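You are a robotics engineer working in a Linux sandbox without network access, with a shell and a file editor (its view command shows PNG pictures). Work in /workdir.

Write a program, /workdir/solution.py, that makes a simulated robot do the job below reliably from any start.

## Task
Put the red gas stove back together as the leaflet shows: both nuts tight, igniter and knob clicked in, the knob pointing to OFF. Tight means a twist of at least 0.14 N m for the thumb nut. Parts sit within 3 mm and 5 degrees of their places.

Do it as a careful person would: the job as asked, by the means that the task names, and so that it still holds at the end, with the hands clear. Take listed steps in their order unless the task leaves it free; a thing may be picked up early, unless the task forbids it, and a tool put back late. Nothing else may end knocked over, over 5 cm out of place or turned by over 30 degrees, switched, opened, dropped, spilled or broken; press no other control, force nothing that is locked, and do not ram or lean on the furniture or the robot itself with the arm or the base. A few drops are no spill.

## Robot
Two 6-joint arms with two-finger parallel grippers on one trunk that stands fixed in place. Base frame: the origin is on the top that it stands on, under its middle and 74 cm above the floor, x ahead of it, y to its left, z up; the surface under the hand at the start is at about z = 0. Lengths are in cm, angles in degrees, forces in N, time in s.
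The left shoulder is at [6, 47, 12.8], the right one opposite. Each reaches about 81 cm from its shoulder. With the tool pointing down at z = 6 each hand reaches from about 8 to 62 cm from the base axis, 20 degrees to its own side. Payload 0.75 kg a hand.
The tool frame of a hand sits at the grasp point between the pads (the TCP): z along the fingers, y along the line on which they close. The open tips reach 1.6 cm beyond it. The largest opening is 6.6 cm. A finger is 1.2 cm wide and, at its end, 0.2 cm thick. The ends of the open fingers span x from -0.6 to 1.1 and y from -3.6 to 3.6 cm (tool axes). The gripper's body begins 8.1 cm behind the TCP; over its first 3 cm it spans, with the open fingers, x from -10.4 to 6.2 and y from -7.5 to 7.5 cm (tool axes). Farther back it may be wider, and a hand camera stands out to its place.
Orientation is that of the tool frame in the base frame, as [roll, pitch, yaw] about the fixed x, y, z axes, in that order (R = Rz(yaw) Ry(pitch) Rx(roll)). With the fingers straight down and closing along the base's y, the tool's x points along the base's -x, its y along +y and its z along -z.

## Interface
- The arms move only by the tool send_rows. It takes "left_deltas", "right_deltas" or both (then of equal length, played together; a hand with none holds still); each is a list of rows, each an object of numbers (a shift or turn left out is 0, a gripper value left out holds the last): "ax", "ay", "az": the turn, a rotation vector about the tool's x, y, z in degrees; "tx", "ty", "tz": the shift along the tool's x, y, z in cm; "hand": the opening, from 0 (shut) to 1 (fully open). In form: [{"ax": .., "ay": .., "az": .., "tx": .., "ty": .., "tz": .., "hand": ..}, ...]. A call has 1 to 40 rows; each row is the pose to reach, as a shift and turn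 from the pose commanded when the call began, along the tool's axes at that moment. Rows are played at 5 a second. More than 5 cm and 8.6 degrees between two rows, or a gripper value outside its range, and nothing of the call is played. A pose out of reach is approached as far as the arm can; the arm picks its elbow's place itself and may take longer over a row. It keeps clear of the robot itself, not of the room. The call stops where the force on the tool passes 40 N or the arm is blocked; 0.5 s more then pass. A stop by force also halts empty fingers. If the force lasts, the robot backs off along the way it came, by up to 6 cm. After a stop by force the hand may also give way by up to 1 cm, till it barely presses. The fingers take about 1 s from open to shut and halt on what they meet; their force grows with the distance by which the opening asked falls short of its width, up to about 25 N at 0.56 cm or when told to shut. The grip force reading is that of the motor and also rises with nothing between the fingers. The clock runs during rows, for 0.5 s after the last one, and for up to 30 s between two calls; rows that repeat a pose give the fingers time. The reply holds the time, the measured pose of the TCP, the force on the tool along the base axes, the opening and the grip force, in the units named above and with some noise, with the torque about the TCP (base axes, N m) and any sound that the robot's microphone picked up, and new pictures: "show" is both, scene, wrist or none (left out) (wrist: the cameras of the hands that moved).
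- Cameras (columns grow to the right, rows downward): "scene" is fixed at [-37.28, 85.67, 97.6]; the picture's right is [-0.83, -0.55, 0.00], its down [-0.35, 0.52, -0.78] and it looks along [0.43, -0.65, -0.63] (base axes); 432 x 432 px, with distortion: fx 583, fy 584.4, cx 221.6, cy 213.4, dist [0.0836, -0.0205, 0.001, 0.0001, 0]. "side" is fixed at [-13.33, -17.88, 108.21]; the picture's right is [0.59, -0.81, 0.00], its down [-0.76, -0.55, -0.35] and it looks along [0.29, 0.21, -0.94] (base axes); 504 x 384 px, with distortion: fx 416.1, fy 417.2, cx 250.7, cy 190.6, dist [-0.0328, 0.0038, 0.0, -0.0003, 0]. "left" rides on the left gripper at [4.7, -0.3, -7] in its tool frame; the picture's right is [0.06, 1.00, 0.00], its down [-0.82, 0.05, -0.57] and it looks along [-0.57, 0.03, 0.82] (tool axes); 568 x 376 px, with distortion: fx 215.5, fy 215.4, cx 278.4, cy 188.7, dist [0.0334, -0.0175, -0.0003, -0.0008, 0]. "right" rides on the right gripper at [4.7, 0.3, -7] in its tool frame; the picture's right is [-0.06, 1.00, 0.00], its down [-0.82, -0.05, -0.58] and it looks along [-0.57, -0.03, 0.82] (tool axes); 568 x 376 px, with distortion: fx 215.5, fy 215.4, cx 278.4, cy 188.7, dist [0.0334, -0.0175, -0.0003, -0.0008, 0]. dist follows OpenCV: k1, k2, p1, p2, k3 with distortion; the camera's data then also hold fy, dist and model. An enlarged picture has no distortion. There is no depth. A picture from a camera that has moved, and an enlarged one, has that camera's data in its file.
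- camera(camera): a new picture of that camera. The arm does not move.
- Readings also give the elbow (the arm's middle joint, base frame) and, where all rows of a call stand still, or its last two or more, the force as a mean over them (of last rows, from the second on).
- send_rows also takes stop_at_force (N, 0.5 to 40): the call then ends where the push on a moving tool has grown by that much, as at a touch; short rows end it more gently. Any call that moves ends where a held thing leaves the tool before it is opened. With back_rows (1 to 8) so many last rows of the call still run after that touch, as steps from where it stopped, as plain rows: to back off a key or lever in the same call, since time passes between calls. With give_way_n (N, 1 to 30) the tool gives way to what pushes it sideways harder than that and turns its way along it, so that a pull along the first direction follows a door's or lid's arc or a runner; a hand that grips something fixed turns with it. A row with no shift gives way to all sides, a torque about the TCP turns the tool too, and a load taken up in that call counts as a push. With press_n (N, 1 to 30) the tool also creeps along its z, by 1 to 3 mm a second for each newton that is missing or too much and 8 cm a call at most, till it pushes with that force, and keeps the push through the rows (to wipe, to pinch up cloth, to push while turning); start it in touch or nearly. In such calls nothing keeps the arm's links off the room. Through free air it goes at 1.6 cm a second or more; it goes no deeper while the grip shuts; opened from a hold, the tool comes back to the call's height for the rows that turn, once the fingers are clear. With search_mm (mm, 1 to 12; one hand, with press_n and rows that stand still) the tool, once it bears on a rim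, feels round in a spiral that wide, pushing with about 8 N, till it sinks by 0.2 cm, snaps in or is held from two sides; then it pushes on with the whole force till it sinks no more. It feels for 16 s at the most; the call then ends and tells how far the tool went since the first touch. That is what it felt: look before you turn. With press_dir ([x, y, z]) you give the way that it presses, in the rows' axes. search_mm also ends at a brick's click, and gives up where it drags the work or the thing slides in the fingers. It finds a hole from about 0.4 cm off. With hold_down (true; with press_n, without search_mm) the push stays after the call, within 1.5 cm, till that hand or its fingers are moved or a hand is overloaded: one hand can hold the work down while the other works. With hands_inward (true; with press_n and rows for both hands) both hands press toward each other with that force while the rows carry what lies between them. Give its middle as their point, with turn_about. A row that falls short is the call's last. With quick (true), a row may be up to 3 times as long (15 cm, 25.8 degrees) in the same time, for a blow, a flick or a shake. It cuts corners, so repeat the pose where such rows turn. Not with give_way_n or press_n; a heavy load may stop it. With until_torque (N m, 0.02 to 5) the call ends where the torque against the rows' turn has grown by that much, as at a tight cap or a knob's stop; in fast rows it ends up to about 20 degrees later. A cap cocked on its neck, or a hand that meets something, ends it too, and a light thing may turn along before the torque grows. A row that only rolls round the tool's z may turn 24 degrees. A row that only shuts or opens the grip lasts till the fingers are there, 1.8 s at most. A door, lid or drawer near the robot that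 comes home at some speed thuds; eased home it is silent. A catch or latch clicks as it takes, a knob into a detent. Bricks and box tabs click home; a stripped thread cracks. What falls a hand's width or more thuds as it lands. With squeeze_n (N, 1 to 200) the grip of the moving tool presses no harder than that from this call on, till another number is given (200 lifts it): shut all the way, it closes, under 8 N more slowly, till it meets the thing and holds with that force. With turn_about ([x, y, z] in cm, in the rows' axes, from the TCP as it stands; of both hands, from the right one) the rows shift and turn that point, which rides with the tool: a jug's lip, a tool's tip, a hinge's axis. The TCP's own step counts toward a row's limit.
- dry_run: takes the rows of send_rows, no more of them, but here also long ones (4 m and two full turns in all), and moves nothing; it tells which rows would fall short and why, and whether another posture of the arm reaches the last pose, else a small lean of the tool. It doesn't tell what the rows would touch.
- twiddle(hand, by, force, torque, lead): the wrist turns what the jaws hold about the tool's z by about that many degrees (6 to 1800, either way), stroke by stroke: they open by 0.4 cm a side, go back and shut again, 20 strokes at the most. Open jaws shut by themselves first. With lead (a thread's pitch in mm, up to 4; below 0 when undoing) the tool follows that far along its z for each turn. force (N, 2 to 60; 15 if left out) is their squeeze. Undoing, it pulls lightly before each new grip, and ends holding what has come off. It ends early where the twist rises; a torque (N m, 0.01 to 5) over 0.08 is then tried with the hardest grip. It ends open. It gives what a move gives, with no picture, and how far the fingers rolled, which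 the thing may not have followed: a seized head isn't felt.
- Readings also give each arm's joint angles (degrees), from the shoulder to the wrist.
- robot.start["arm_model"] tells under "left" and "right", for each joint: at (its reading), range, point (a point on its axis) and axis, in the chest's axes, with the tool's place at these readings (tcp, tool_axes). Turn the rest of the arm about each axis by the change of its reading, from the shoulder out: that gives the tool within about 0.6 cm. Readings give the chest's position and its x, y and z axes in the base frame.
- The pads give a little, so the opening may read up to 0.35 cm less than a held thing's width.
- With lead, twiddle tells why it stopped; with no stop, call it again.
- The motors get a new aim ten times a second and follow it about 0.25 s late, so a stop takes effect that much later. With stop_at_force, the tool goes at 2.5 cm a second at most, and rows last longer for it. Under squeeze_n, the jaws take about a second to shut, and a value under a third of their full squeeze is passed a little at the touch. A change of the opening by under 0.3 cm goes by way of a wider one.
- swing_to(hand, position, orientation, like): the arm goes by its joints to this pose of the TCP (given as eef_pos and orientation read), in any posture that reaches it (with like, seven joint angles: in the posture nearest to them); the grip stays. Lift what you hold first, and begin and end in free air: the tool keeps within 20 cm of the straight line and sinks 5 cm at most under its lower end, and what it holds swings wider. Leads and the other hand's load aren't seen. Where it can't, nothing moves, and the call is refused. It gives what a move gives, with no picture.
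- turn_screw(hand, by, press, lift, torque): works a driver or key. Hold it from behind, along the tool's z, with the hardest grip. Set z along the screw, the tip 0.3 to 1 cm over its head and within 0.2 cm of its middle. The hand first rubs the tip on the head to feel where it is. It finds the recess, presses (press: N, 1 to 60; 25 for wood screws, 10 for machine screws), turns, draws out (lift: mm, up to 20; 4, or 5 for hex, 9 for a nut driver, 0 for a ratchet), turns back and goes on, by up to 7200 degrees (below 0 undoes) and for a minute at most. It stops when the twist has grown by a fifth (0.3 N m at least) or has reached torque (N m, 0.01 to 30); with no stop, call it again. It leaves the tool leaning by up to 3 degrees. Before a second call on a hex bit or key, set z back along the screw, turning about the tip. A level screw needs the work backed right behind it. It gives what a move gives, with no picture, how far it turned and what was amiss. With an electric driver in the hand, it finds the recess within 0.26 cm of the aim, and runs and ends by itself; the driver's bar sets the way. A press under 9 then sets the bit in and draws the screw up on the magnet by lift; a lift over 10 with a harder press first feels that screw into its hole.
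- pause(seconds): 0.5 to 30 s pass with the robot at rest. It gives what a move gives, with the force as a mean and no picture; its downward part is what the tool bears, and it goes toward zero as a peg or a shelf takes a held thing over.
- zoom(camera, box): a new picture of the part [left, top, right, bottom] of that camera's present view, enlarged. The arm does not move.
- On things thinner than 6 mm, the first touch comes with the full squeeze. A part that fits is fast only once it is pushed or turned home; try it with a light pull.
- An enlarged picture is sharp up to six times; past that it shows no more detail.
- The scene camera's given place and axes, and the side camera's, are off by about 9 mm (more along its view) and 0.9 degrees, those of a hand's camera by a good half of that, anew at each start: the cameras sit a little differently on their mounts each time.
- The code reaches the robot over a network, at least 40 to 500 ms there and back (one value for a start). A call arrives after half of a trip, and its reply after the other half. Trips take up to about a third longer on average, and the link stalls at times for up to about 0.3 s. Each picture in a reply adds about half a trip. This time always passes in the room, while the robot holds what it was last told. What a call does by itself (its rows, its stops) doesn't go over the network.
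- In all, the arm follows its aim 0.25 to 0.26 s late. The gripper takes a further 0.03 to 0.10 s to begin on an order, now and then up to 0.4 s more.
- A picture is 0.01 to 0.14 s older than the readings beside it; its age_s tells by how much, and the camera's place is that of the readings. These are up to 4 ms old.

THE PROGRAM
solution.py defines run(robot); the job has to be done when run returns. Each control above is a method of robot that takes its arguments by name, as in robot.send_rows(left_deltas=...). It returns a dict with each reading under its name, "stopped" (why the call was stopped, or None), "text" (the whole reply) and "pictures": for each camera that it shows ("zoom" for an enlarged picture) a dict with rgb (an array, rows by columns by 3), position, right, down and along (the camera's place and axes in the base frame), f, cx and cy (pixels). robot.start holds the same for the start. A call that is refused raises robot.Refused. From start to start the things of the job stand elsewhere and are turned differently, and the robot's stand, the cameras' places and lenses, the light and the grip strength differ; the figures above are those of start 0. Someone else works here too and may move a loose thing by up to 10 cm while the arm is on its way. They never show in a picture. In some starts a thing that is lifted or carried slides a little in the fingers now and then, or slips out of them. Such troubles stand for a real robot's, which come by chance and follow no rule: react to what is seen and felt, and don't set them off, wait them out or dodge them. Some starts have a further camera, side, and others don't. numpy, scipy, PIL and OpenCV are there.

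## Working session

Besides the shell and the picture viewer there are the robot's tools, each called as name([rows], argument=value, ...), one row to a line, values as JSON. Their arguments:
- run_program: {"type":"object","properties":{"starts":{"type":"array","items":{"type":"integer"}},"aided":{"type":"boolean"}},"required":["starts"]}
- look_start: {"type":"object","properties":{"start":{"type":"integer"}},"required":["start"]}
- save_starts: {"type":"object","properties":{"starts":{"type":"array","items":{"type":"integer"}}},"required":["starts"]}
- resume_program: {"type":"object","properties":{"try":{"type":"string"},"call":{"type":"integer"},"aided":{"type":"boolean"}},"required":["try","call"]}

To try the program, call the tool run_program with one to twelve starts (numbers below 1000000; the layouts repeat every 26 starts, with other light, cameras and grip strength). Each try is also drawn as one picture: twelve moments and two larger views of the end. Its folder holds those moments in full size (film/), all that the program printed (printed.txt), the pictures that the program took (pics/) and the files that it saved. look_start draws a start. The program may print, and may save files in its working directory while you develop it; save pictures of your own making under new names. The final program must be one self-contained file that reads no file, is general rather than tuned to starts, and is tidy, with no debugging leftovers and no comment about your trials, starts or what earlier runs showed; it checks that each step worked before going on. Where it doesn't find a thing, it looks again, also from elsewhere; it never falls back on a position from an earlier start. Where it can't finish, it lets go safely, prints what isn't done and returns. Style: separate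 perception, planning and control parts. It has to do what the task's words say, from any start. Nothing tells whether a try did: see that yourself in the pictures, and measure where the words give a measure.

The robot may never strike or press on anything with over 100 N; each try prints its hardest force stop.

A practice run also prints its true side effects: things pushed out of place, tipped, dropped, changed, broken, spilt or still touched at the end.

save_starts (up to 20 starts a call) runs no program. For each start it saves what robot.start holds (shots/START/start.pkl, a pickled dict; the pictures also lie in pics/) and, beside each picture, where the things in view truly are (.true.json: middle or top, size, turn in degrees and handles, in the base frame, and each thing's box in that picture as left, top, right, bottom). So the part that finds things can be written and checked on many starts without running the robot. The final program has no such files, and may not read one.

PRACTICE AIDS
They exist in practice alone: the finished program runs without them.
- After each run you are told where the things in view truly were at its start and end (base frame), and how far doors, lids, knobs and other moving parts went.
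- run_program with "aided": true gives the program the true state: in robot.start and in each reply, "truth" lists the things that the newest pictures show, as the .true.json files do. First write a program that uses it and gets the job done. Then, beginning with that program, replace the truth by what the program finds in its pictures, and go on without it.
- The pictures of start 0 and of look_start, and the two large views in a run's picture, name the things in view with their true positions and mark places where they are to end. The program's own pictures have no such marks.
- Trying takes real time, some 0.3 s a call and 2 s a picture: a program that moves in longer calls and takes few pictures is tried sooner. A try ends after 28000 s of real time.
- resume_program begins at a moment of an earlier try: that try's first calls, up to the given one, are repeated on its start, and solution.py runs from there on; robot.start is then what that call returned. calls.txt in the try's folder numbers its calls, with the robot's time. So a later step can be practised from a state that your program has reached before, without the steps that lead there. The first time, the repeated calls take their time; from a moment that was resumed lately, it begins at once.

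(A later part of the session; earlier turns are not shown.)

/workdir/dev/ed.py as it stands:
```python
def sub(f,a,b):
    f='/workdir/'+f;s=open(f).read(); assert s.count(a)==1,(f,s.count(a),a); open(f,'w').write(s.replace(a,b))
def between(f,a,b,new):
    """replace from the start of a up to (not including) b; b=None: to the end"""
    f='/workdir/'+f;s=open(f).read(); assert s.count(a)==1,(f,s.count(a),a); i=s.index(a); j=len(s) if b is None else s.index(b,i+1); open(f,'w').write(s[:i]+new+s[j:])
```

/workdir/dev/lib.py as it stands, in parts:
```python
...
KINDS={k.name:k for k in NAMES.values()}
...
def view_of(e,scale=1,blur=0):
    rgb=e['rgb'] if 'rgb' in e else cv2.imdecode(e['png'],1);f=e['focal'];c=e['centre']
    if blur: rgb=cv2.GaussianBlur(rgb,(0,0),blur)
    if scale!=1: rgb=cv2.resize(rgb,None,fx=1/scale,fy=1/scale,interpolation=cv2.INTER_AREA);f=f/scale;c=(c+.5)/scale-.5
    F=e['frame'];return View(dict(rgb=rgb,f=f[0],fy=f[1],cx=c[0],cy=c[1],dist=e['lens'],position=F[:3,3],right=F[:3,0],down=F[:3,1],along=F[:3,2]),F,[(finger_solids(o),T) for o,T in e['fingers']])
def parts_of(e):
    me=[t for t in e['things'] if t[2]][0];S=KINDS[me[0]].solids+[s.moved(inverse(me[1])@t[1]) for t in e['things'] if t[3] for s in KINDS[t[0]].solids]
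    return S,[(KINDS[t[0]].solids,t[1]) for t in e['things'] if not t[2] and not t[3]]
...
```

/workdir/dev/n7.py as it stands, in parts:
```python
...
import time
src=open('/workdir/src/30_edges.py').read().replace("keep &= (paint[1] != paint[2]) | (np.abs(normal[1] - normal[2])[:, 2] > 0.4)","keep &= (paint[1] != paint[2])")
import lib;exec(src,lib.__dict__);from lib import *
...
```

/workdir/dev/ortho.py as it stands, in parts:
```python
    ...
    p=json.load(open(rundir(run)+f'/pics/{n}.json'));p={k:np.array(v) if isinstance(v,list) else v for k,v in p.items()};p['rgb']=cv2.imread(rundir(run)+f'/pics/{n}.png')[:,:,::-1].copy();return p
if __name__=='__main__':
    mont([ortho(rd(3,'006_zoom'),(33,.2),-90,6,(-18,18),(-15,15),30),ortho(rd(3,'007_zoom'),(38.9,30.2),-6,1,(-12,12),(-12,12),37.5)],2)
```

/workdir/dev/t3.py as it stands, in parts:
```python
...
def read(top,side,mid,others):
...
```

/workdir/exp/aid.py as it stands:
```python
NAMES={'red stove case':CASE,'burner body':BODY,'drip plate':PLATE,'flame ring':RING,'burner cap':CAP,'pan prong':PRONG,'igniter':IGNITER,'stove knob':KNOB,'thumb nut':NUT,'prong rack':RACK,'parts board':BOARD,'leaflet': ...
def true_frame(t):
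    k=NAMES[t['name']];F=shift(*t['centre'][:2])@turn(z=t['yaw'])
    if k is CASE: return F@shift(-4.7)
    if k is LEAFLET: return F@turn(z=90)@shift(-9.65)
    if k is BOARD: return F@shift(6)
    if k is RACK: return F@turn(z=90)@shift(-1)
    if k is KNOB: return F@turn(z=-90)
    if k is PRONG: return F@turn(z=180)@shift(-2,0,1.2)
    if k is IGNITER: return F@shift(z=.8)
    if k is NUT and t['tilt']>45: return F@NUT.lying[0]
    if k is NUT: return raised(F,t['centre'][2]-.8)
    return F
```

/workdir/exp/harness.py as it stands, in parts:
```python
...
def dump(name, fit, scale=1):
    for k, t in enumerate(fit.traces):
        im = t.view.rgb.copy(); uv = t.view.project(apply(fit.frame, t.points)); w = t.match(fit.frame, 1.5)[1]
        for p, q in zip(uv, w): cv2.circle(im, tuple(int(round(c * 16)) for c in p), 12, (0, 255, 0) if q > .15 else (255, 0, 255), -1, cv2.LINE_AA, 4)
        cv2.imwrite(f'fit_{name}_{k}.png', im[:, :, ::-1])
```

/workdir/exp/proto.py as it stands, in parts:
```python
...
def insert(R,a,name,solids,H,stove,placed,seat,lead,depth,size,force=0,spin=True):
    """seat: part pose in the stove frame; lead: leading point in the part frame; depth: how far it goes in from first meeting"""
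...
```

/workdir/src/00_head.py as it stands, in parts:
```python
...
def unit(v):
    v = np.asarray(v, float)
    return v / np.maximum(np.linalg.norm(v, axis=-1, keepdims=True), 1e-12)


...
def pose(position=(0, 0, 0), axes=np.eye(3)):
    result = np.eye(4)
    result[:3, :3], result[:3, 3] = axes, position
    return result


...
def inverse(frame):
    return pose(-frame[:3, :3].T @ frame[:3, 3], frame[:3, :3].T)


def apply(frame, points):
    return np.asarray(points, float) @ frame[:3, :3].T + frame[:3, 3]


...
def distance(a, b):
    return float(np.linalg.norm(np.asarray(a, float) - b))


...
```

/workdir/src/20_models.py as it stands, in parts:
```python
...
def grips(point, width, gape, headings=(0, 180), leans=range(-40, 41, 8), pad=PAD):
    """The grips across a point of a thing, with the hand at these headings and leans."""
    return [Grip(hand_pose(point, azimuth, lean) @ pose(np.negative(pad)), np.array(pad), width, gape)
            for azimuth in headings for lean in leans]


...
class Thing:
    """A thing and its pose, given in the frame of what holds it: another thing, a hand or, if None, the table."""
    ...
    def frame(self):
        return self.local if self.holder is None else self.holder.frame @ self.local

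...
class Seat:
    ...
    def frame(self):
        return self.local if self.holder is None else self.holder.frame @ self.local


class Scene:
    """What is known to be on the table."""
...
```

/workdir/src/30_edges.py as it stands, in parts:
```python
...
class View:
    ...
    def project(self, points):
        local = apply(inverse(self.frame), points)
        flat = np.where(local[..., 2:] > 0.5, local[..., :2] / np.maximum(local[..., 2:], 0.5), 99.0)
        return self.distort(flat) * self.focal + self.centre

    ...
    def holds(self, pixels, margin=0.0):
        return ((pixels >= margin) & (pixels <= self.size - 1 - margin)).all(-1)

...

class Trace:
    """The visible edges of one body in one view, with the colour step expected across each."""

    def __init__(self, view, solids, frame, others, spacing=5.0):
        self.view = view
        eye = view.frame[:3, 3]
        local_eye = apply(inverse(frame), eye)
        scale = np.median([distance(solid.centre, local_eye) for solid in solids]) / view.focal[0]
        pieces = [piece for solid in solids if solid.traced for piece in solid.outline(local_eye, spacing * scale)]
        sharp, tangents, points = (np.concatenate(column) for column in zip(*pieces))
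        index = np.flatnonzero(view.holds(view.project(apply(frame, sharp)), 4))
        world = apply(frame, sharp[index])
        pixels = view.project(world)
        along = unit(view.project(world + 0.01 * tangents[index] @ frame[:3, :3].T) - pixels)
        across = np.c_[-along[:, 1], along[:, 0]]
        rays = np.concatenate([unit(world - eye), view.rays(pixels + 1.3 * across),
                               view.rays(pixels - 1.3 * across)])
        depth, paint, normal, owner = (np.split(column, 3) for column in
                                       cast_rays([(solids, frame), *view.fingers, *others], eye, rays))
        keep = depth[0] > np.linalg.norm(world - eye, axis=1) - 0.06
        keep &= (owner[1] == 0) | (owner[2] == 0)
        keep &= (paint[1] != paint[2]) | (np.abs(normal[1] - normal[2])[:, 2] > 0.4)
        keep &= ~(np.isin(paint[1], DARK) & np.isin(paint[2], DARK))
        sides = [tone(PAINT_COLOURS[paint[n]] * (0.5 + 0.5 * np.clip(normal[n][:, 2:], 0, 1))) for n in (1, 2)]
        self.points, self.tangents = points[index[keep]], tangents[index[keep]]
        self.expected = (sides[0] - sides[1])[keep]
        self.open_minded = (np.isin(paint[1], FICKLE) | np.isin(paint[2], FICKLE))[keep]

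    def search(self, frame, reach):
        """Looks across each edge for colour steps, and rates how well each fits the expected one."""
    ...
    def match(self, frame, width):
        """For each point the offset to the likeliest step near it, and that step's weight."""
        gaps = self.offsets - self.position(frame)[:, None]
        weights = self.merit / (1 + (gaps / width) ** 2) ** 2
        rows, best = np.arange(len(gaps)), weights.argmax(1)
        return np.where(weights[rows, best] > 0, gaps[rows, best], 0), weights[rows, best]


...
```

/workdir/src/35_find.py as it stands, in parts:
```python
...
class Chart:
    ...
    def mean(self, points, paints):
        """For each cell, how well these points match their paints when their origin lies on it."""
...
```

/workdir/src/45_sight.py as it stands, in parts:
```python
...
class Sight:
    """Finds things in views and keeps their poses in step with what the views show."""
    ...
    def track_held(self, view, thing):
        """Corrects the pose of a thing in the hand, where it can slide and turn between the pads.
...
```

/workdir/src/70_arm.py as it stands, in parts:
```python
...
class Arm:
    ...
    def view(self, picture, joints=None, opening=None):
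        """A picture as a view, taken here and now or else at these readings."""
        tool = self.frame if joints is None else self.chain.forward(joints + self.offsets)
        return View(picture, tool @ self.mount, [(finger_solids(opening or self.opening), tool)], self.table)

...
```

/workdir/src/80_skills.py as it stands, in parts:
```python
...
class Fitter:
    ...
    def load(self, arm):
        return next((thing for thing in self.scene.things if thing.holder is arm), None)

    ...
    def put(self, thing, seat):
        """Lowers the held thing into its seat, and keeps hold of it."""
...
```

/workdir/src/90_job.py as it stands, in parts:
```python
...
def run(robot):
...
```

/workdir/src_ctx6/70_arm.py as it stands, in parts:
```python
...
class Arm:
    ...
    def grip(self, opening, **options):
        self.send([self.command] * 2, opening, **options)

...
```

```bash
cd /workdir; cat dev/lib.py; cat exp/watch.py; grep -n -A12 "def igniter_solids" src/20_models.py; grep -n -B1 -A12 "^PAINT\|^DARK\|^FICKLE" src/*.py | head -60
```

```text
import glob,sys,os
from u import *
for f in sorted(glob.glob('/workdir/src/*.py')): exec(compile(open(f).read().replace('len(found), information)','len(found), information, traces)').replace("  # the inverse of the pose's covariance",';traces: tuple = ()'),f,'exec'),globals())
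def draw(fit_or_traces,frame=None,scale=1):
    out=[]
    trs=fit_or_traces.traces if hasattr(fit_or_traces,'traces') else fit_or_traces
    frame=fit_or_traces.frame if frame is None else frame
    for t in trs:
        im=cv2.resize(t.view.rgb,None,fx=scale,fy=scale,interpolation=cv2.INTER_CUBIC) if scale!=1 else t.view.rgb.copy()
        uv=t.view.project(apply(frame,t.points));w=t.match(frame,1.5)[1] if hasattr(t,'merit') else np.ones(len(uv))
        for p,k in zip(uv,w):
            cv2.circle(im,tuple(int(round(((c+.5)*scale-.5)*16)) for c in p),16 if scale>1 else 12,(0,255,0) if k>.15 else (255,0,255),-1,cv2.LINE_AA,4)
        out.append(im)
    return out
def rd(run,n):
    import json
    p=json.load(open(rundir(run)+f'/pics/{n}.json'));p={k:np.array(v) if isinstance(v,list) else v for k,v in p.items()};p['rgb']=cv2.imread(rundir(run)+f'/pics/{n}.png')[:,:,::-1].copy();return p
def tool_of(state,h): return pose(state[h+'_eef_pos'],Rotation.from_euler('xyz',state[h+'_orientation'],degrees=True).as_matrix())
def raw_points(solids,eye,step): return np.concatenate([p[2] for s in solids if s.traced for p in s.outline(eye,step)])
def measure(make,D,free,views,frames,others,spread=(3,3,3,6,6,6),rounds=(6,4,3,2),sig=None,verbose=True,group=None):
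    """joint fit of dimensions (names in free) and one pose per view"""
    D=dict(D);D0=dict(D);frames=[f.copy() for f in frames];f0=[f.copy() for f in frames];n=len(free);sig=sig or {}
    for reach in rounds:
        S=make(D);N=n+6*len(views);H=np.zeros((N,N));g=np.zeros(N);trs=[];Js=[]
        Sp=[(make({**D,k:D[k]+1e-3}),make({**D,k:D[k]-1e-3})) for k in free]
        for i,v in enumerate(views):
            t=Trace(v,S,frames[i],others[i]);t.search(frames[i],reach);eye=apply(inverse(frames[i]),v.frame[:3,3]);base=raw_points(S,eye,t.step);J=np.zeros((len(t.points),N));P0=t.points
            for j in range(n):
                for sg,s in zip((1,-1),Sp[j]):
                    q=raw_points(s,eye,t.step)
                    if len(q)==len(base) and np.abs(q-base).max()<.02:
                        t.points=q[t.index];J[:,j]=t.position(frames[i])/1e-3*sg;break
            t.points=P0
            for j in range(6): J[:,n+6*i+j]=t.position(frames[i]@from_vector(np.eye(6)[j]*.01))/.01
            trs.append(t);Js.append(J)
        x=np.zeros(N);pr=np.r_[[1/sig.get(k,.5)**2 for k in free],np.tile(1/np.array(spread,float)**2,len(views))]
        x0=np.r_[[D0[k]-D[k] for k in free],np.concatenate([to_vector(inverse(a)@b) for a,b in zip(frames,f0)])]
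        for width in np.geomspace(reach,max(reach/3,.7),6):
            H=np.diag(pr);g=pr*(x0-x);res=[]
            for t,J in zip(trs,Js):
                gaps=t.offsets-(J@x)[:,None];w=t.merit/(1+(gaps/width)**2)**2;b=w.argmax(1);r=np.arange(len(b));w=w[r,b];gp=np.where(w>0,gaps[r,b],0)
                H=H+(J.T*w)@J;g=g+(J.T*w)@gp;res.append(gp[w>.15])
            x=x+np.linalg.solve(H,g)
        for j,k in enumerate(free): D[k]+=x[j]
        frames=[f@from_vector(x[n+6*i:n+6*i+6]) for i,f in enumerate(frames)]
    sd=np.sqrt(np.diag(np.linalg.inv(H)))
    if verbose: print(' '.join(f'{k}={D[k]:.3f}({sd[j]:.3f})' for j,k in enumerate(free)),'| rms %.2f'%np.concatenate(res).std())
    S=make(D);fits=[fit_pose([v],S,f,spread,o,2) for v,f,o in zip(views,frames,others)]
    return D,fits
def measure2(make,D,free,views,frames,others,group=None,spread=(3,3,3,6,6,6),rounds=(6,4,3,2),sig=None):
    """like measure, but make(D,i) per view and poses shared by group (a common correction in the body's frame)"""
    D=dict(D);D0=dict(D);group=list(range(len(views))) if group is None else group;G=max(group)+1;f0=[f.copy() for f in frames];n=len(free);sig=sig or {};X=np.zeros((G,6))
    spread=np.broadcast_to(np.array(spread,float),(G,6))
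    for reach in rounds:
        frames=[f@from_vector(X[g]) for f,g in zip(f0,group)];N=n+6*G;trs=[];Js=[]
        for i,v in enumerate(views):
            S=make(D,i);t=Trace(v,S,frames[i],others[i]);t.search(frames[i],reach);eye=apply(inverse(frames[i]),v.frame[:3,3]);base=raw_points(S,eye,t.step);J=np.zeros((len(t.points),N));P0=t.points
            for j,k in enumerate(free):
                for sg in (1,-1):
                    q=raw_points(make({**D,k:D[k]+sg*1e-3},i),eye,t.step)
                    if len(q)==len(base) and np.abs(q-base).max()<.02:
                        t.points=q[t.index];J[:,j]=t.position(frames[i])/1e-3*sg;break
            t.points=P0
            for j in range(6): J[:,n+6*group[i]+j]=t.position(f0[i]@from_vector(X[group[i]]+np.eye(6)[j]*.01))/.01
            trs.append(t);Js.append(J)
        x=np.zeros(N);pr=np.r_[[1/sig.get(k,.5)**2 for k in free],1/spread.ravel()**2];x0=np.r_[[D0[k]-D[k] for k in free],-X.ravel()]
        for width in np.geomspace(reach,max(reach/3,.7),6):
            H=np.diag(pr);g=pr*(x0-x);res=[];sup=[]
            for t,J in zip(trs,Js):
                gaps=t.offsets-(J@x)[:,None];w=t.merit/(1+(gaps/width)**2)**2;b=w.argmax(1);r=np.arange(len(b));w=w[r,b];gp=np.where(w>0,gaps[r,b],0)
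                H=H+(J.T*w)@J;g=g+(J.T*w)@gp;res.append(gp[w>.15]);sup.append((w>.15).mean())
            x=x+np.linalg.solve(H,g)
        for j,k in enumerate(free): D[k]+=x[j]
        X+=x[n:].reshape(G,6)
    sd=np.sqrt(np.diag(np.linalg.inv(H)));frames=[f@from_vector(X[g]) for f,g in zip(f0,group)]
    print(' '.join(f'{k}={D[k]:.3f}({sd[j]:.3f})' for j,k in enumerate(free)),'| rms %.2f'%np.concatenate(res).std(),np.round(sup,2))
    fits=[]
    for i,v in enumerate(views):
        t=Trace(v,make(D,i),frames[i],others[i]);t.search(frames[i],2);fits.append(Fit(frames[i],0,0,X[group[i]],[t]))
    return D,fits
exec(open('/workdir/exp/aid.py').read());exec(open('/workdir/exp/layouts.py').read())
ST=pickle.load(open('/workdir/shots/8/start.pkl','rb'))
def chain_of(h): return Chain(ST['arm_model'][h],np.array(ST['chest position']))
def true_things(start): return [Thing(NAMES[t['name']],true_frame(t)) for t in LAYOUTS[start%26][0]]
def cal_views(d,tags=None,raw=False):
    s=int(d.split('start')[1]);L=pickle.load(open(d+'/log.pkl','rb'));T=true_things(s);stove=[t for t in T if t.kind is CASE][0].frame;C=pickle.load(open(d+'/cal.pkl','rb'));out=[]
    for p in pics(L):
        h=p['kind']
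        if tags and p['tag'] not in tags: continue
        off,m,st=C[h];c=chain_of(h);fix=stove@inverse(pose(st[:3,3]*[1,1,0],rotation(yaw_of(st)*UP)));tool=fix@c.forward(c.solve(tool_of(p['state'],h))+off)
        v=View(p,tool@m)
        if raw: v=View(p);tool=tool_of(p['state'],h)
        v.hand=(finger_solids(p['state'][h+'_width']),tool);v.side=h;v.tag=p['tag'];out.append(v)
    return out,T
KINDS={k.name:k for k in NAMES.values()}
def fits_of(run): return pickle.load(open(rundir(run)+'/fits.pkl','rb'))
def view_of(e,scale=1,blur=0):
    rgb=e['rgb'] if 'rgb' in e else cv2.imdecode(e['png'],1);f=e['focal'];c=e['centre']
    if blur: rgb=cv2.GaussianBlur(rgb,(0,0),blur)
    if scale!=1: rgb=cv2.resize(rgb,None,fx=1/scale,fy=1/scale,interpolation=cv2.INTER_AREA);f=f/scale;c=(c+.5)/scale-.5
    F=e['frame'];return View(dict(rgb=rgb,f=f[0],fy=f[1],cx=c[0],cy=c[1],dist=e['lens'],position=F[:3,3],right=F[:3,0],down=F[:3,1],along=F[:3,2]),F,[(finger_solids(o),T) for o,T in e['fingers']])
def parts_of(e):
    me=[t for t in e['things'] if t[2]][0];S=KINDS[me[0]].solids+[s.moved(inverse(me[1])@t[1]) for t in e['things'] if t[3] for s in KINDS[t[0]].solids]
    return S,[(KINDS[t[0]].solids,t[1]) for t in e['things'] if not t[2] and not t[3]]
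def replay(run,side,first=0,last=10**9):
    """(call, start joints, commands, end joints, entry, synced) from the rows sent"""
    L=load(run);st=[e for e in L if e['r'].get('chest position') is not None][0]['r'];c=chain_of(side)
    for e in L[:0]: pass
    cmd=None;q=None;sync=False
    for i,e in enumerate(L):
        a,r=e['args'],e['r']
        if side+'_eef_pos' not in r: continue
        new=c.solve(tool_of(r,side));cmds=[]
        if e['name']=='swing_to' and a['hand']==side:
            cmd=pose(a['position'],Rotation.from_euler('xyz',a['orientation'],degrees=True).as_matrix());sync=True;cmds=[c.solve(cmd)]
        elif e['name']=='send_rows' and side+'_deltas' in a:
            F=[cmd@from_vector([w[k] for k in ('tx','ty','tz','ax','ay','az')]) for w in a[side+'_deltas']];cmds=[c.solve(f) for f in F];cmd=F[-1]
            if r.get('stopped') or 'out of reach' in r['text']: sync=False;cmd=tool_of(r,side)
        if cmds and q is not None and first<=i+1<=last: yield i+1,q,np.array(cmds),new,e,sync
        if cmds or q is None: q=new


# ---- development watch: logs fits, compares with truth ----
import sys, traceback
LOG=open('dev.txt','w');CUR={};NF=[0];FITS=[]
def log(*a): print('%4d %5.0f'%(CUR['R'].n,CUR['R'].state.get('time_s',0)),*a,file=LOG,flush=True)
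def v2s(v): return '['+' '.join('%.2f'%x for x in v[:3])+'|'+' '.join('%.1f'%x for x in v[3:])+']'
def short(t): return t.kind.name.split()[-1]
def keep(name,fit,thing,start,others):
    for k,t in enumerate(fit.traces):
        NF[0]+=1
        im=t.view.rgb.copy(); uv=t.view.project(apply(fit.frame,t.points)); w=t.match(fit.frame,1.5)[1]
        for p,q in zip(uv,w): cv2.circle(im,tuple(int(round(c*16)) for c in p),12,(0,255,0) if q>.15 else (255,0,255),-1,cv2.LINE_AA,4)
        cv2.imwrite(f'fit_{NF[0]:03d}_{name}.jpg',im[:,:,::-1],[1,92])
        keep_view(name,t.view,thing,start,fit.frame,fit.support)
    return NF[0]
def keep_view(name,v,thing,start,frame,support):
    FITS.append(dict(n=NF[0],name=name,call=CUR['R'].n,png=cv2.imencode('.jpg',v.rgb,[1,97])[1],focal=v.focal,centre=v.centre,lens=v.lens,frame=v.frame,table=v.table,truth=true_one(thing),stove=TR.get('stove'),fingers=[(distance(f[0].corners[:4].mean(0),f[2].corners[:4].mean(0))-.17,T) for f,T in v.fingers],start=start,fit=frame,support=support,things=[(o.kind.name,o.frame,o is thing,o.rides_on(thing)) for o in CUR['F'].scene.things]))
_fit=Sight.fit
def fit_(s,views,thing,*a,**k):
    st=thing.frame;f=_fit(s,views,thing,*a,**k);n=keep(short(thing)+'_held'*isinstance(thing.holder,Arm),f,thing,st,None)
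    log('  fit',n,short(thing),'x%d'%len(views) if len(views)>1 else '','%.2f/%d'%(f.support,f.points),v2s(np.r_[f.frame[:3,3]-st[:3,3],rotation_vector(f.frame[:3,:3]@st[:3,:3].T)]),'z %.2f'%(f.frame[2,3]-(thing.root.frame[2,3] if thing.root is not thing else 0)));return f
Sight.fit=fit_
_th=Sight.track_held
def th_(s,view,thing,*a,**k):
    l0=thing.local.copy();ok=_th(s,view,thing,*a,**k);p=apply(inverse(l0),thing.grip.pad)
    log('  held',short(thing),ok,v2s(np.r_[apply(thing.local,p)-thing.grip.pad,rotation_vector(thing.local[:3,:3]@l0[:3,:3].T)]));return ok
Sight.track_held=th_
_rn=Sight.read_nut
def rn_(s,whole,close,nut):
    st=nut.frame;r=_rn(s,whole,close,nut)
    for nm,v in (('nuttop',whole),('nutside',close)):
        NF[0]+=1;keep_view(nm,v,nut,st,nut.frame,0);cv2.imwrite(f'fit_{NF[0]:03d}_{nm}.jpg',v.rgb[:,:,::-1],[1,92])
    log('  read_nut',NF[0],r,'tilt %.0f->%.0f'%(tilt_of(st),tilt_of(nut.frame)),'moved',(nut.middle-apply(st,NUT.middle)).round(2),'turned %.0f'%angle_between(st,nut.frame),'TRUE',true_rel(nut));return r
Sight.read_nut=rn_
_riv=Sight.rivals
def riv_(s,views,thing,*a,**k):
    r=_riv(s,views,thing,*a,**k);log('  rivals',short(thing),len(views),' '.join('%.2f(%.0f,%.0f,%.1f,y%.0f,t%.0f)'%(q,*f[:3,3],yaw_of(f),tilt_of(f)) for q,f in r[:3]));return r
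Sight.rivals=riv_
def watch(cls,name,before=None,after=None):
    old=getattr(cls,name)
    def new(s,*a,**k):
        if before: log(name,before(s,*a,**k))
        r=old(s,*a,**k)
        if after: log('  '+name,after(s,r,*a,**k))
        return r
    setattr(cls,name,new)
def e2s(a,goal,pt): return '[%.2f %.2f %.2f]'%tuple(a.error(goal,pt))
def snd(a): return ' '.join(l for l in a.reply['text'].splitlines() if l.startswith('heard'))
def lean_of(T): return 180-tilt_of(T)
def where(seat): return short(seat.holder) if seat.holder else 'table %s t%.0f'%(seat.frame[:2,3].round(0),tilt_of(seat.frame))
watch(Fitter,'reach_for',lambda s,t,m:f'{short(t)} {m.arm.side} lean {lean_of(m.source@m.grip.tool):.0f} cost {m.cost:.1f} to {where(m.seat)}',lambda s,r,t,m:f'{r}')
watch(Fitter,'lift',None,lambda s,r,t:f'{short(t)} width {s.arm.opening}')
watch(Fitter,'put',lambda s,t,seat:f'{short(t)} {t.holder.side} to {where(seat)}',lambda s,r,t,seat:f'latched={s.arm.latched} lean {lean_of(s.arm.frame):.0f}')
watch(Fitter,'release',None,lambda s,r,t,seat,*a:f'{short(t)} {r} {v2s(to_vector(inverse(seat.frame)@t.frame))} TRUE {true_rel(t)}')
TR={}
def true_one(t):
    T=[x for e in CUR['R'].log[-4:] for x in e['r'].get('truth') or ()];st=[x for x in T if x['name']=='red stove case']
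    if st: TR['stove']=true_frame(st[-1])
    c=[x for x in T if NAMES.get(x['name']) is t.kind]
    if not c or 'stove' not in TR: return None
    mine=apply(inverse(CUR['F'].scene.one(CASE).frame),t.middle);return min(c[::-1],key=lambda x:distance(apply(inverse(TR['stove']),x['centre']),mine))
def true_rel(t):
    x=true_one(t)
    if x is None: return '-'
    S=inverse(CUR['F'].scene.one(CASE).frame)
    return '%s foot %.1f yaw %.0f tilt %s (mine %s y%.0f t%.0f)'%(apply(inverse(TR['stove']),x['centre']).round(1),x['foot_top_z'][0],wrap(x['yaw']-yaw_of(TR['stove'])),x['tilt'],apply(S,t.middle).round(1),yaw_of(S@t.frame),tilt_of(t.frame))
watch(Sight,'misfit',None,lambda s,r,v,t:'%s %.2f %.1f'%(short(t),*r))
watch(Fitter,'empty_hand',lambda s,t:f'{short(t)} TRUE {true_rel(t)}',lambda s,r,t:r)
watch(Fitter,'hunt',lambda s,t:short(t))
TW=[]
_roll=Arm.roll
def roll_(s,angle,*a,**k):
    r=_roll(s,angle,*a,**k)
    if 'until_torque' in k: TW.append('%.2f%s'%(s.reply[s.side+'_wrist_torque'][2],'!'*r)+('(w%.2f)'%s.opening)*(not s.holds(NUT.grips[0])))
    return r
Arm.roll=roll_
def tw_(*a):
    t=' '.join(TW);TW.clear();return t
watch(Fitter,'screw_down',None,tw_)
_note=Arm.note
def note_(s,r):
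    _note(s,r)
    if 'R' in CUR and r.get('stopped') and 'torque grew' not in r['stopped'] or 'heard' in r['text'] or 'out of reach' in r['text']: log('  !!',s.side,r.get('stopped'),extra_text(r)[:200],'w',s.opening,'at',s.frame[:3,3].round(1))
Arm.note=note_
def ti_(s,m): Exception.__init__(s,m);log('TROUBLE',type(s).__name__,m,tw_())
Trouble.__init__=ti_
watch(Fitter,'look_round',lambda s,t:short(t))
watch(Fitter,'calibrate',None,lambda s,r,a,st:f'{a.side} off {a.offsets.round(1)} {v2s(to_vector(r))}')
watch(Arm,'settle',None,lambda s,r,g,p,*a,**k:e2s(s,g,p))
watch(Arm,'land',None,lambda s,r,g,p,*a,**k:e2s(s,g,p)+snd(s))
watch(Arm,'sink',None,lambda s,r,g,p:e2s(s,g,p)+snd(s)+str(s.reply[s.side+'_ft_force']))
watch(Arm,'press',None,lambda s,r,f,p:f'{f} z {apply(s.frame,p)[2]:.2f} {snd(s)}')
_sp=spot_stove
def spot_stove(view,guess):
    f=_sp(view,guess);log('  spot %.2f'%f.support,v2s(to_vector(inverse(guess)@f.frame)));return f
def extra_text(r): return ' | '.join(l for l in r['text'].splitlines() if not l.startswith(('left_','right_','chest','time_s')) and 'joints allow' not in l)
def finish(R):
    for e in R.log:
        for p in (e['r'].get('pictures') or {}).values():
            if not e['tag'].startswith('keep'): p.pop('rgb',None) if e['r'] is not R.start else None
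    R.save();pickle.dump(FITS,open('fits.pkl','wb'))
def check_truth(F,R):
    T={}
    for r in [R.start]+[e['r'] for e in R.log]:
        for t in r.get('truth') or (): T[(t['name'],round(t['centre'][0]),round(t['centre'][1]))]=t
    T=[(NAMES[t['name']],true_frame(t)) for t in T.values() if t['name'] in NAMES]
    st=[f for k,f in T if k is CASE]
    if not st: return
    fix=F.scene.one(CASE).frame@inverse(st[0]);txt='stove '+v2s(to_vector(inverse(st[0])@F.scene.one(CASE).frame))
    for t in F.scene.things:
        if t.holder is None and t.kind is not CASE:
            c=[fix@f for k,f in T if k is t.kind]
            if not c: continue
            f=min(c,key=lambda f:distance(f[:2,3],t.frame[:2,3]));d=distance(f[:2,3],t.frame[:2,3]);a=wrap(yaw_of(f)-yaw_of(t.frame),t.kind.period or 1e-3)
            txt+=f' {short(t)} {d:.1f}/{a:.0f}'
            if d>2.5 or abs(a)>15 and t.kind is not KNOB: txt+='!!';print('WRONG',short(t))
    log(txt)
141:def igniter_solids():
142-    return [Lathe([(0, 0), (0.3, 0), (0.3, 1.05), (0, 1.05)], 'unknown', traced=False),
143-            Lathe([(0, 1.05), (0.6, 1.05), (0.6, 3.78), (0.4, 4.2), (0, 4.2)], 'white'), rod(0.11, (4.2, 5.5), 'cast')]
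144-
145-
146-def prong_solids():
147-    """The origin is under the tab and the long arm lies along +x."""
148-    sides = (-0.15, 0.15)
149-    return [slab([(-1.1, 0), (1.1, 0), (1.1, 1.9), (-1.1, 1.9)], sides, 'black'),
150-            slab([(-1.1, 1.83), (1.1, 1.83), (2.0, 3.24), (2.0, 4.3), (-2.0, 4.3), (-2.0, 3.01)], sides, 'black'),
151-            slab([(1.99, 3.24), (6.0, 3.74), (6.0, 4.3), (1.99, 4.3)], sides, 'black')]
152-
153-
src/10_solids.py-6-
src/10_solids.py:7:PAINTS = {
src/10_solids.py-8-    'table': (110, 145, 165), 'red': (190, 45, 30), 'steel': (190, 186, 172),
src/10_solids.py-9-    'cast': (130, 126, 115), 'floor': (88, 75, 58), 'black': (44, 41, 36),
src/10_solids.py-10-    'brass': (190, 150, 25), 'wood': (180, 132, 62), 'white': (222, 220, 214),
src/10_solids.py-11-    'polished': (190, 150, 25), 'finger': (32, 29, 25), 'unknown': (128, 128, 128),
src/10_solids.py-12-}
src/10_solids.py:13:PAINT_NAMES = list(PAINTS)
src/10_solids.py:14:PAINT_COLOURS = np.array(list(PAINTS.values()), float)
src/10_solids.py-15-BRASS, POLISHED = PAINT_NAMES.index('brass'), PAINT_NAMES.index('polished')
src/10_solids.py:16:DARK = [PAINT_NAMES.index(name) for name in ('black', 'finger')]
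src/10_solids.py:17:FICKLE = [POLISHED, PAINT_NAMES.index('unknown')]  # their edges may have any colour
src/10_solids.py-18-
src/10_solids.py-19-
src/10_solids.py-20-class Block:
src/10_solids.py-21-    """A convex solid given by its corners; bevel is the radius of its edges, bore that of a hole down its middle."""
src/10_solids.py-22-
src/10_solids.py-23-    def __init__(self, corners, paint, bevel=0.0, traced=True, bore=0.0):
src/10_solids.py-24-        self.corners, self.bore = np.asarray(corners, float), bore
src/10_solids.py-25-        self.paint, self.bevel, self.traced = PAINT_NAMES.index(paint), bevel, traced
src/10_solids.py-26-        hull = ConvexHull(self.corners)
src/10_solids.py-27-        normals = hull.equations[:, :3]
src/10_solids.py-28-        self.planes = np.unique(hull.equations.round(6), axis=0)
src/10_solids.py-29-        edges = {}
```

```bash
cd /workdir; ls dev; nproc; grep -n -A75 "^class Thing" src/20_models.py; grep -n -A22 "^def best_fit" src/*.py; sed -n 1,200p src/10_solids.py | grep -n -A32 "def outline"
```

```text
b1.py
b2.py
c1.py
c2.py
c3.py
c4.py
c5.py
d1.py
d2.py
e1.py
e12.py
e13.py
e2.py
e3.py
e4.py
ed.py
f1.py
f3.py
f4.py
f5.py
f6.py
f7.py
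f8.py
fake.py
k1.py
k2.py
kin.pkl
kin.py
kin2.py
kin3.py
kin4.py
lag.py
lag2.py
lag3.py
lag4.py
lag5.py
lib.py
m.py
m_finger.py
m_finger2.py
m_parts.py
m_stove.py
m_stove2.py
mklay.py
n1.py
n10.py
n2.py
n3.py
n4.py
n5.py
n6.py
n7.py
n8.py
n9.py
nutsc.pkl
o1.txt
o2.txt
ortho.py
p1.py
p2.py
p3.py
p4.py
p5.py
part_body.pkl
part_cap.pkl
part_ign.pkl
part_knob.pkl
part_nut.pkl
part_plate.pkl
part_prong.pkl
part_ring.pkl
pp.py
q1.py
q2.py
q3.py
q4.py
q5.py
q6.py
q7.py
r1.py
r2.py
r3.py
r4.py
r5.py
reach.py
rp.py
s1.py
s2.py
s3.py
sh.py
stove.pkl
stove2.pkl
sv
sv.py
t1.py
t10.py
t2.py
t3.py
t4.py
t5.py
t6.py
t7.py
t8.py
t9.py
truth.py
u.py
v9.py
w.sh
2
255:class Thing:
256-    """A thing and its pose, given in the frame of what holds it: another thing, a hand or, if None, the table."""
257-
258-    def __init__(self, kind, local, holder=None, home=None):
259-        self.kind, self.local, self.holder = kind, local, holder
260-        self.home = home    # the seat in which it last rested well
261-        self.target = None  # the seat to which it was last being brought
262-        self.grip = None    # how it is or was last held
263-
264-    @property
265-    def frame(self):
266-        return self.local if self.holder is None else self.holder.frame @ self.local
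267-
268-    @property
269-    def middle(self):
270-        return apply(self.frame, self.kind.middle)
271-
272-    @property
273-    def skin(self):
274-        return apply(self.frame, self.kind.skin)
275-
276-    @property
277-    def root(self):
278-        """The thing at the bottom of the stack."""
279-        return self.holder.root if isinstance(self.holder, Thing) else self
280-
281-    def put(self, frame, holder=None):
282-        self.local = from_vector(to_vector(frame if holder is None else inverse(holder.frame) @ frame))
283-        self.holder = holder
284-
285-    def rides_on(self, other):
286-        return self.holder is other or (isinstance(self.holder, Thing) and self.holder.rides_on(other))
287-
288-
289-@dataclass
290-class Seat:
291-    """A place for a thing, in the frame of its holder."""
292-
293-    holder: Thing
294-    local: np.ndarray
295-    depth: float = 0.0             # how far the thing sinks after it first meets the holder
296-    peck: tuple = (0.09, 0.09, 0)  # how far off in x, y and yaw to aim when it does not sink
297-    play: float = 5.5              # how far it may be askew there
298-    thread: float = 0.0            # how far it is then screwed down
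299-    clicks: bool = False
300-
301-    @property
302-    def frame(self):
303-        return self.local if self.holder is None else self.holder.frame @ self.local
304-
305-
306-class Scene:
307-    """What is known to be on the table."""
308-
309-    def __init__(self, shoulders):
310-        self.robot = (robot_solids(shoulders), np.eye(4))
311-        self.things = []
312-
313-    def all(self, kind):
314-        return [thing for thing in self.things if thing.kind is kind]
315-
316-    def one(self, kind):
317-        return next(iter(self.all(kind)), None)
318-
319-    def bodies(self, *left_out):
320-        return [(thing.kind.solids, thing.frame) for thing in self.things if thing not in left_out]
321-
322-    def obstacles(self, *left_out):
323-        return [*self.bodies(*left_out), self.robot]
src/40_calibration.py:7:def best_fit(views, solids, starts, spread, others=(), reach=8.0, enough=0.75, **options):
src/40_calibration.py-8-    """The best of the fits from several starts; the first that is good enough ends the search."""
src/40_calibration.py-9-    best = None
src/40_calibration.py-10-    for start in starts:
src/40_calibration.py-11-        fit = fit_pose(views, solids, start, spread, others, reach, **options)
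src/40_calibration.py-12-        if best is None or fit.support * np.sqrt(fit.points) > best.support * np.sqrt(best.points):
src/40_calibration.py-13-            best = fit
src/40_calibration.py-14-        if best.support >= enough:
src/40_calibration.py-15-            break
src/40_calibration.py-16-    return best
src/40_calibration.py-17-
src/40_calibration.py-18-
src/40_calibration.py-19-def around(frame, step):
src/40_calibration.py-20-    """The frame itself, then eight frames beside it."""
src/40_calibration.py-21-    moves = sorted(itertools.product((0, -step, step), repeat=2), key=np.linalg.norm)
src/40_calibration.py-22-    return [shift(*move) @ frame for move in moves]
src/40_calibration.py-23-
src/40_calibration.py-24-
src/40_calibration.py-25-def find_fingers(pictures, mount, opening):
src/40_calibration.py-26-    """The camera's pose in the tool's frame, from the fingers' outline in pictures taken at several places."""
src/40_calibration.py-27-    tool = shift(z=50) @ turn(x=180)
src/40_calibration.py-28-    brightest = np.max([picture['rgb'] for picture in pictures], axis=0)
src/40_calibration.py-29-    view = View(dict(pictures[0], rgb=brightest), tool @ mount)
65:    def outline(self, eye, step):
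66-        """Yields (points on the sharp edge, tangents, points as they appear) for each edge."""
67-        for a, b, first, second in self.edges:
68-            facing = int(first @ (eye - a) > 0) + int(second @ (eye - a) > 0)
69-            if facing == 0:
70-                continue
71-            count = max(1, int(distance(a, b) / step + 0.37))
72-            points = a + np.outer((np.arange(count) + 0.5) / count, b - a)
73-            tangents = np.tile(unit(b - a), (count, 1))
74-            seen = points
75-            if self.bevel and facing == 1:
76-                outward = unit(np.cross(b - a, a - eye))
77-                outward *= np.sign(outward @ (first + second))
78-                seen = points + self.bevel * (outward - (first + second) / (1 + first @ second))
79-            yield points, tangents, seen
80-
81-
82-class Lathe:
83-    """A solid of revolution about an upright axis; its (radius, z) profile runs anticlockwise."""
84-
85-    bevel = 0.0
86-
87-    def __init__(self, profile, paint, at=(0, 0), traced=True):
88-        self.profile = np.asarray(profile, float)
89-        self.paint, self.traced = PAINT_NAMES.index(paint), traced
90-        self.axis = np.array([at[0], at[1], 0.0])
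91-        low, high = self.profile[:, 1].min(), self.profile[:, 1].max()
92-        self.centre = self.axis + UP * (low + high) / 2
93-        self.radius = np.hypot(self.profile[:, 0].max(), (high - low) / 2)
94-
95-    def moved(self, frame):
96-        """This solid under a frame that stands upright."""
97-        x, y, z = apply(frame, self.axis)
--
140:    def outline(self, eye, step):
141-        eye = eye - self.axis
142-        closed = np.array_equal(self.profile[0], self.profile[-1])
143-        for radius, z in self.profile[int(closed):]:
144-            if radius > 0:
145-                count = max(12, int(2 * np.pi * radius / step))
146-                angle = np.arange(count) * 2 * np.pi / count
147-                cos, sin = np.cos(angle), np.sin(angle)
148-                points = self.axis + np.c_[radius * cos, radius * sin, np.full(count, z)]
149-                yield points, np.c_[-sin, cos, np.zeros(count)], points
150-        for (r0, z0), (r1, z1) in zip(self.profile, self.profile[1:]):
151-            if z1 - z0 < 0.05:
152-                continue
153-            cos = (r0 + (r1 - r0) / (z1 - z0) * (eye[2] - z0)) / max(np.hypot(*eye[:2]), 1e-6)
154-            if abs(cos) >= 1:
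155-                continue
156-            count = max(1, int((z1 - z0) / step + 0.37))
157-            for sign in (-1, 1):
158-                angle = np.arctan2(eye[1], eye[0]) + sign * np.arccos(cos)
159-                radial = np.array([np.cos(angle), np.sin(angle), 0.0])
160-                a, b = (r0 + 0.002) * radial + z0 * UP, (r1 + 0.002) * radial + z1 * UP
161-                points = self.axis + a + np.outer((np.arange(count) + 0.5) / count, b - a)
162-                yield points, np.tile(unit(b - a), (count, 1)), points
163-
164-
165-def box(x, y, z, paint, frame=np.eye(4), **options):
166-    return Block(apply(frame, list(itertools.product(x, y, z))), paint, **options)
167-
168-
169-def slab(outline, y, paint, **options):
170-    """A convex (x, z) outline drawn out along y."""
171-    return Block([(x, side, z) for x, z in outline for side in y], paint, **options)
172-
```

```bash
cd /workdir/dev; cat > h0.py <<'E'
from lib import *
out=[]
for d in sorted(glob.glob('/workdir/runs/02[2-9]_start*')+glob.glob('/workdir/runs/030_start*')):
    if not os.path.exists(d+'/fits.pkl'): continue
    F=pickle.load(open(d+'/fits.pkl','rb'));last=None;cnt={}
    for e in F:
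        if e['name'].endswith('_held') and e['call']!=last:
            last=e['call'];cnt[e['name']]=cnt.get(e['name'],0)+1
            if cnt[e['name']]<=2: out.append(dict(e,run=d.split('/')[-1]))
pickle.dump(out,open('/tmp/held.pkl','wb'))
import collections;print(collections.Counter(e['name'] for e in out))
E
python h0.py
cat > h1.py <<'E'
from lib import *
import time
H=pickle.load(open('/tmp/held.pkl','rb'))
class Hand: pass
def setup(e,frame):
    sc=Scene([np.array([6,47,12.8]),np.array([6,-47,12.8])]);me=None
    for n,f,m,r in e['things']:
        t=Thing(KINDS[n],f);sc.things.append(t)
        if m: me=t
    h=Hand();h.frame=e['fingers'][0][1];me.put(frame,h);me.grip=me.kind.grips[0];return Sight(sc),me,h
def axis_angle(e): return np.degrees(np.arccos(abs(unit(apply(e['fit'],(0,0,3))-e['frame'][:3,3])@e['fit'][:3,2])))
def trial(e,pert):
    s,me,h=setup(e,e['start']);pv=h.frame@pose(me.grip.pad)
    me.put(pv@inverse(pert)@inverse(pv)@e['start'],h);sup=[]
    old=s.fit
    def f(*a,**k):
        r=old(*a,**k);sup.append(r.support);return r
    s.fit=f
    ok=s.track_held(view_of(e),me)
    return ok,distance(me.frame[:3,3],e['fit'][:3,3]),np.degrees(np.arccos(min(1,me.frame[:3,2]@e['fit'][:3,2]))),sup
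if __name__=='__main__':
    E=[e for e in H if e['name']=='igniter_held']
    E.sort(key=axis_angle)
    for e in E: 
        r=trial(e,np.eye(4));print(e['run'][4:],e['n'],'ax %.0f'%axis_angle(e),'was %.2f'%e['support'],r[0],'%.2f %.1f'%r[1:3],np.round(r[3],2))
E
time python h1.py | awk '{printf "%s%s", $0, (NR%2? " | ":"\n")}'
```

```text
Counter({'igniter_held': 40, 'body_held': 24, 'nut_held': 24, 'plate_held': 22, 'ring_held': 22, 'cap_held': 22, 'prong_held': 22, 'knob_held': 22})
start387 9 ax 4 was 0.57 True 0.02 0.0 [0.6] | start309 7 ax 4 was 0.72 True 0.00 0.0 [0.72]
start309 5 ax 4 was 0.61 True 0.00 0.0 [0.64] | start387 5 ax 6 was 0.48 True 0.00 0.0 [0.48 0.51 0.48]
start361 5 ax 6 was 0.49 True 1.95 4.0 [0.49 0.56 0.62] | start361 9 ax 6 was 0.64 True 0.00 0.0 [0.62]
start413 7 ax 7 was 0.63 True 0.00 0.0 [0.62] | start413 5 ax 7 was 0.60 True 0.00 0.0 [0.6]
start439 5 ax 8 was 0.67 True 0.00 0.0 [0.67] | start439 7 ax 8 was 0.73 True 0.00 0.0 [0.73]
start257 7 ax 8 was 0.51 True 0.00 0.0 [0.51] | start257 5 ax 8 was 0.51 True 0.00 0.0 [0.52]
start335 7 ax 8 was 0.60 True 0.00 0.0 [0.59] | start335 5 ax 8 was 0.58 True 0.00 0.0 [0.57]
start246 5 ax 27 was 0.57 True 0.00 0.0 [0.56] | start246 7 ax 27 was 0.59 True 0.00 0.0 [0.6]
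start253 5 ax 27 was 0.56 True 0.01 0.0 [0.56] | start253 7 ax 27 was 0.49 True 0.01 0.1 [0.48 0.5  0.5 ]
start249 5 ax 28 was 0.62 True 0.00 0.0 [0.62] | start249 7 ax 28 was 0.59 True 0.00 0.0 [0.6]
start268 5 ax 28 was 0.57 True 0.00 0.0 [0.58] | start268 7 ax 28 was 0.61 True 0.00 0.0 [0.62]
start254 5 ax 29 was 0.64 True 0.00 0.0 [0.62] | start254 7 ax 29 was 0.64 True 0.01 0.0 [0.65]
start252 5 ax 29 was 0.59 True 0.00 0.0 [0.59] | start252 7 ax 30 was 0.65 True 0.00 0.0 [0.63]
start248 5 ax 31 was 0.65 True 0.01 0.0 [0.63] | start248 7 ax 31 was 0.62 True 0.00 0.0 [0.6]
start269 7 ax 36 was 0.64 True 0.01 0.0 [0.64] | start269 5 ax 36 was 0.68 True 0.02 0.0 [0.69]
start247 7 ax 36 was 0.60 True 0.00 0.0 [0.61] | start247 5 ax 36 was 0.65 True 0.00 0.0 [0.64]
start251 7 ax 37 was 0.64 True 0.00 0.0 [0.64] | start251 5 ax 37 was 0.64 True 0.01 0.1 [0.62]
start255 7 ax 39 was 0.67 True 0.00 0.0 [0.66] | start255 5 ax 39 was 0.61 True 0.00 0.0 [0.59]
start250 7 ax 56 was 0.63 True 0.00 0.0 [0.62] | start250 5 ax 57 was 0.66 True 0.01 0.0 [0.66]
start283 5 ax 61 was 0.71 True 0.00 0.1 [0.7] | start283 7 ax 61 was 0.76 True 0.00 0.1 [0.76]
real	0m8.659s
user	0m8.785s
sys	0m0.073s
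```

```bash
cd /workdir; cp -r src src_ctx14a; cd dev; cat > /tmp/e.py <<'E'
import sys;sys.path.insert(0,'/workdir/dev')
from ed import *
sub('src/30_edges.py',"""        index = np.flatnonzero(view.holds(view.project(apply(frame, sharp)), 4))
""","""        run = np.cumsum(np.minimum(np.linalg.norm(np.cross(tangents, unit(sharp - local_eye)), axis=1) / 0.5, 1))
        apart = np.diff(run.round(), prepend=0) > 0  # thins out the points of edges that are seen end on
        index = np.flatnonzero(apart & view.holds(view.project(apply(frame, sharp)), 4))
""")
E
python /tmp/e.py; time python h1.py | awk '{printf "%s%s", $0, (NR%2? " | ":"\n")}'
```

```text
start387 9 ax 4 was 0.57 True 0.04 0.6 [0.44 0.43 0.5 ] | start309 7 ax 4 was 0.72 True 0.01 0.1 [0.72]
start309 5 ax 4 was 0.61 True 0.01 0.1 [0.68] | start387 5 ax 6 was 0.48 True 0.01 0.1 [0.61]
start361 5 ax 6 was 0.49 True 0.01 0.1 [0.64] | start361 9 ax 6 was 0.64 True 0.00 0.1 [0.7]
start413 7 ax 7 was 0.63 True 0.01 0.0 [0.65] | start413 5 ax 7 was 0.60 True 0.01 0.0 [0.62]
start439 5 ax 8 was 0.67 True 0.00 0.0 [0.66] | start439 7 ax 8 was 0.73 True 0.01 0.0 [0.7]
start257 7 ax 8 was 0.51 True 0.01 0.1 [0.62] | start257 5 ax 8 was 0.51 True 0.01 0.0 [0.62]
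start335 7 ax 8 was 0.60 True 0.00 0.0 [0.62] | start335 5 ax 8 was 0.58 True 0.00 0.1 [0.62]
start246 5 ax 27 was 0.57 True 0.00 0.0 [0.55] | start246 7 ax 27 was 0.59 True 0.01 0.0 [0.59]
start253 5 ax 27 was 0.56 True 0.01 0.0 [0.56] | start253 7 ax 27 was 0.49 True 0.00 0.0 [0.48 0.5  0.49]
start249 5 ax 28 was 0.62 True 0.00 0.0 [0.61] | start249 7 ax 28 was 0.59 True 0.00 0.0 [0.6]
start268 5 ax 28 was 0.57 True 0.00 0.0 [0.57] | start268 7 ax 28 was 0.61 True 0.00 0.0 [0.62]
start254 5 ax 29 was 0.64 True 0.00 0.0 [0.63] | start254 7 ax 29 was 0.64 True 0.00 0.0 [0.64]
start252 5 ax 29 was 0.59 True 0.00 0.0 [0.58] | start252 7 ax 30 was 0.65 True 0.00 0.0 [0.64]
start248 5 ax 31 was 0.65 True 0.00 0.0 [0.63] | start248 7 ax 31 was 0.62 True 0.00 0.0 [0.6]
start269 7 ax 36 was 0.64 True 0.01 0.0 [0.64] | start269 5 ax 36 was 0.68 True 0.02 0.0 [0.69]
start247 7 ax 36 was 0.60 True 0.00 0.0 [0.61] | start247 5 ax 36 was 0.65 True 0.00 0.0 [0.64]
start251 7 ax 37 was 0.64 True 0.00 0.0 [0.64] | start251 5 ax 37 was 0.64 True 0.01 0.1 [0.62]
start255 7 ax 39 was 0.67 True 0.00 0.0 [0.66] | start255 5 ax 39 was 0.61 True 0.00 0.0 [0.59]
start250 7 ax 56 was 0.63 True 0.00 0.0 [0.62] | start250 5 ax 57 was 0.66 True 0.00 0.1 [0.65]
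start283 5 ax 61 was 0.71 True 0.00 0.1 [0.7] | start283 7 ax 61 was 0.76 True 0.00 0.0 [0.76]
real	0m7.308s
user	0m7.327s
sys	0m0.160s
```

```bash
cd /workdir/dev; cat > h2.py <<'E'
from lib import *
import lib,collections
src=open('/workdir/src_ctx14a/30_edges.py').read();G=dict(vars(lib));exec(src[src.index('class Trace'):src.index('@dataclass')],G);Old=G['Trace']
R=collections.defaultdict(list)
for d in sorted(glob.glob('/workdir/runs/028_start*')):
    for e in pickle.load(open(d+'/fits.pkl','rb')):
        if e['support']<0.4: continue
        S,O=parts_of(e);v=view_of(e);r=[]
        for T in (Old,Trace):
            t=T(v,S,e['fit'],O)
            if len(t.points)<4: r+=[0,0];continue
            t.search(e['fit'],2);r+=[(t.match(e['fit'],1.5)[1]>.15).mean(),len(t.points)]
        R[e['name']].append(r)
for k,v in R.items():
    v=np.array(v);d=v[:,2]-v[:,0];print('%-14s n %3d support change mean %.3f min %.3f max %.3f; points ratio min %.2f; least points %d->%d; least support %.2f->%.2f'%(k,len(v),d.mean(),d.min(),d.max(),(v[:,3]/v[:,1]).min(),v[:,1].min(),v[:,3].min(),v[:,0].min(),v[:,2].min()))
E
time python h2.py
```

```text
board          n  12 support change mean 0.008 min 0.001 max 0.016; points ratio min 0.96; least points 188->182; least support 0.66->0.66
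igniter        n  24 support change mean 0.010 min -0.005 max 0.035; points ratio min 0.87; least points 69->60; least support 0.54->0.54
stove          n 767 support change mean 0.000 min -0.022 max 0.023; points ratio min 0.89; least points 139->136; least support 0.49->0.49
igniter_held   n  26 support change mean -0.001 min -0.011 max 0.010; points ratio min 0.96; least points 89->87; least support 0.49->0.48
body           n  50 support change mean -0.001 min -0.002 max 0.002; points ratio min 0.99; least points 158->158; least support 0.52->0.52
body_held      n  24 support change mean -0.001 min -0.003 max 0.000; points ratio min 0.99; least points 219->217; least support 0.67->0.67
nut            n 313 support change mean 0.000 min -0.025 max 0.029; points ratio min 0.91; least points 50->50; least support 0.16->0.16
nut_held       n  67 support change mean 0.002 min -0.002 max 0.020; points ratio min 0.90; least points 195->195; least support 0.13->0.15
plate          n 170 support change mean 0.004 min -0.015 max 0.041; points ratio min 0.84; least points 24->22; least support 0.38->0.37
plate_held     n  22 support change mean 0.001 min -0.001 max 0.004; points ratio min 0.99; least points 129->129; least support 0.57->0.57
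ring           n  44 support change mean -0.002 min -0.011 max 0.000; points ratio min 0.94; least points 94->94; least support 0.43->0.43
ring_held      n  22 support change mean -0.001 min -0.005 max 0.000; points ratio min 0.96; least points 245->245; least support 0.85->0.85
cap            n  46 support change mean -0.000 min -0.004 max 0.005; points ratio min 0.98; least points 149->149; least support 0.42->0.42
cap_held       n  25 support change mean 0.000 min -0.001 max 0.005; points ratio min 0.99; least points 268->268; least support 0.78->0.78
rack           n  44 support change mean 0.004 min -0.004 max 0.019; points ratio min 0.93; least points 222->215; least support 0.58->0.58
prong          n 247 support change mean 0.006 min -0.025 max 0.092; points ratio min 0.86; least points 47->47; least support 0.22->0.22
prong_held     n 126 support change mean -0.001 min -0.035 max 0.050; points ratio min 0.82; least points 52->52; least support 0.63->0.64
knob           n  33 support change mean -0.004 min -0.024 max 0.010; points ratio min 0.85; least points 54->52; least support 0.77->0.75
knob_held      n  23 support change mean -0.008 min -0.025 max 0.000; points ratio min 0.81; least points 59->57; least support 0.83->0.83
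real	1m41.319s
user	1m40.848s
sys	0m0.618s
```

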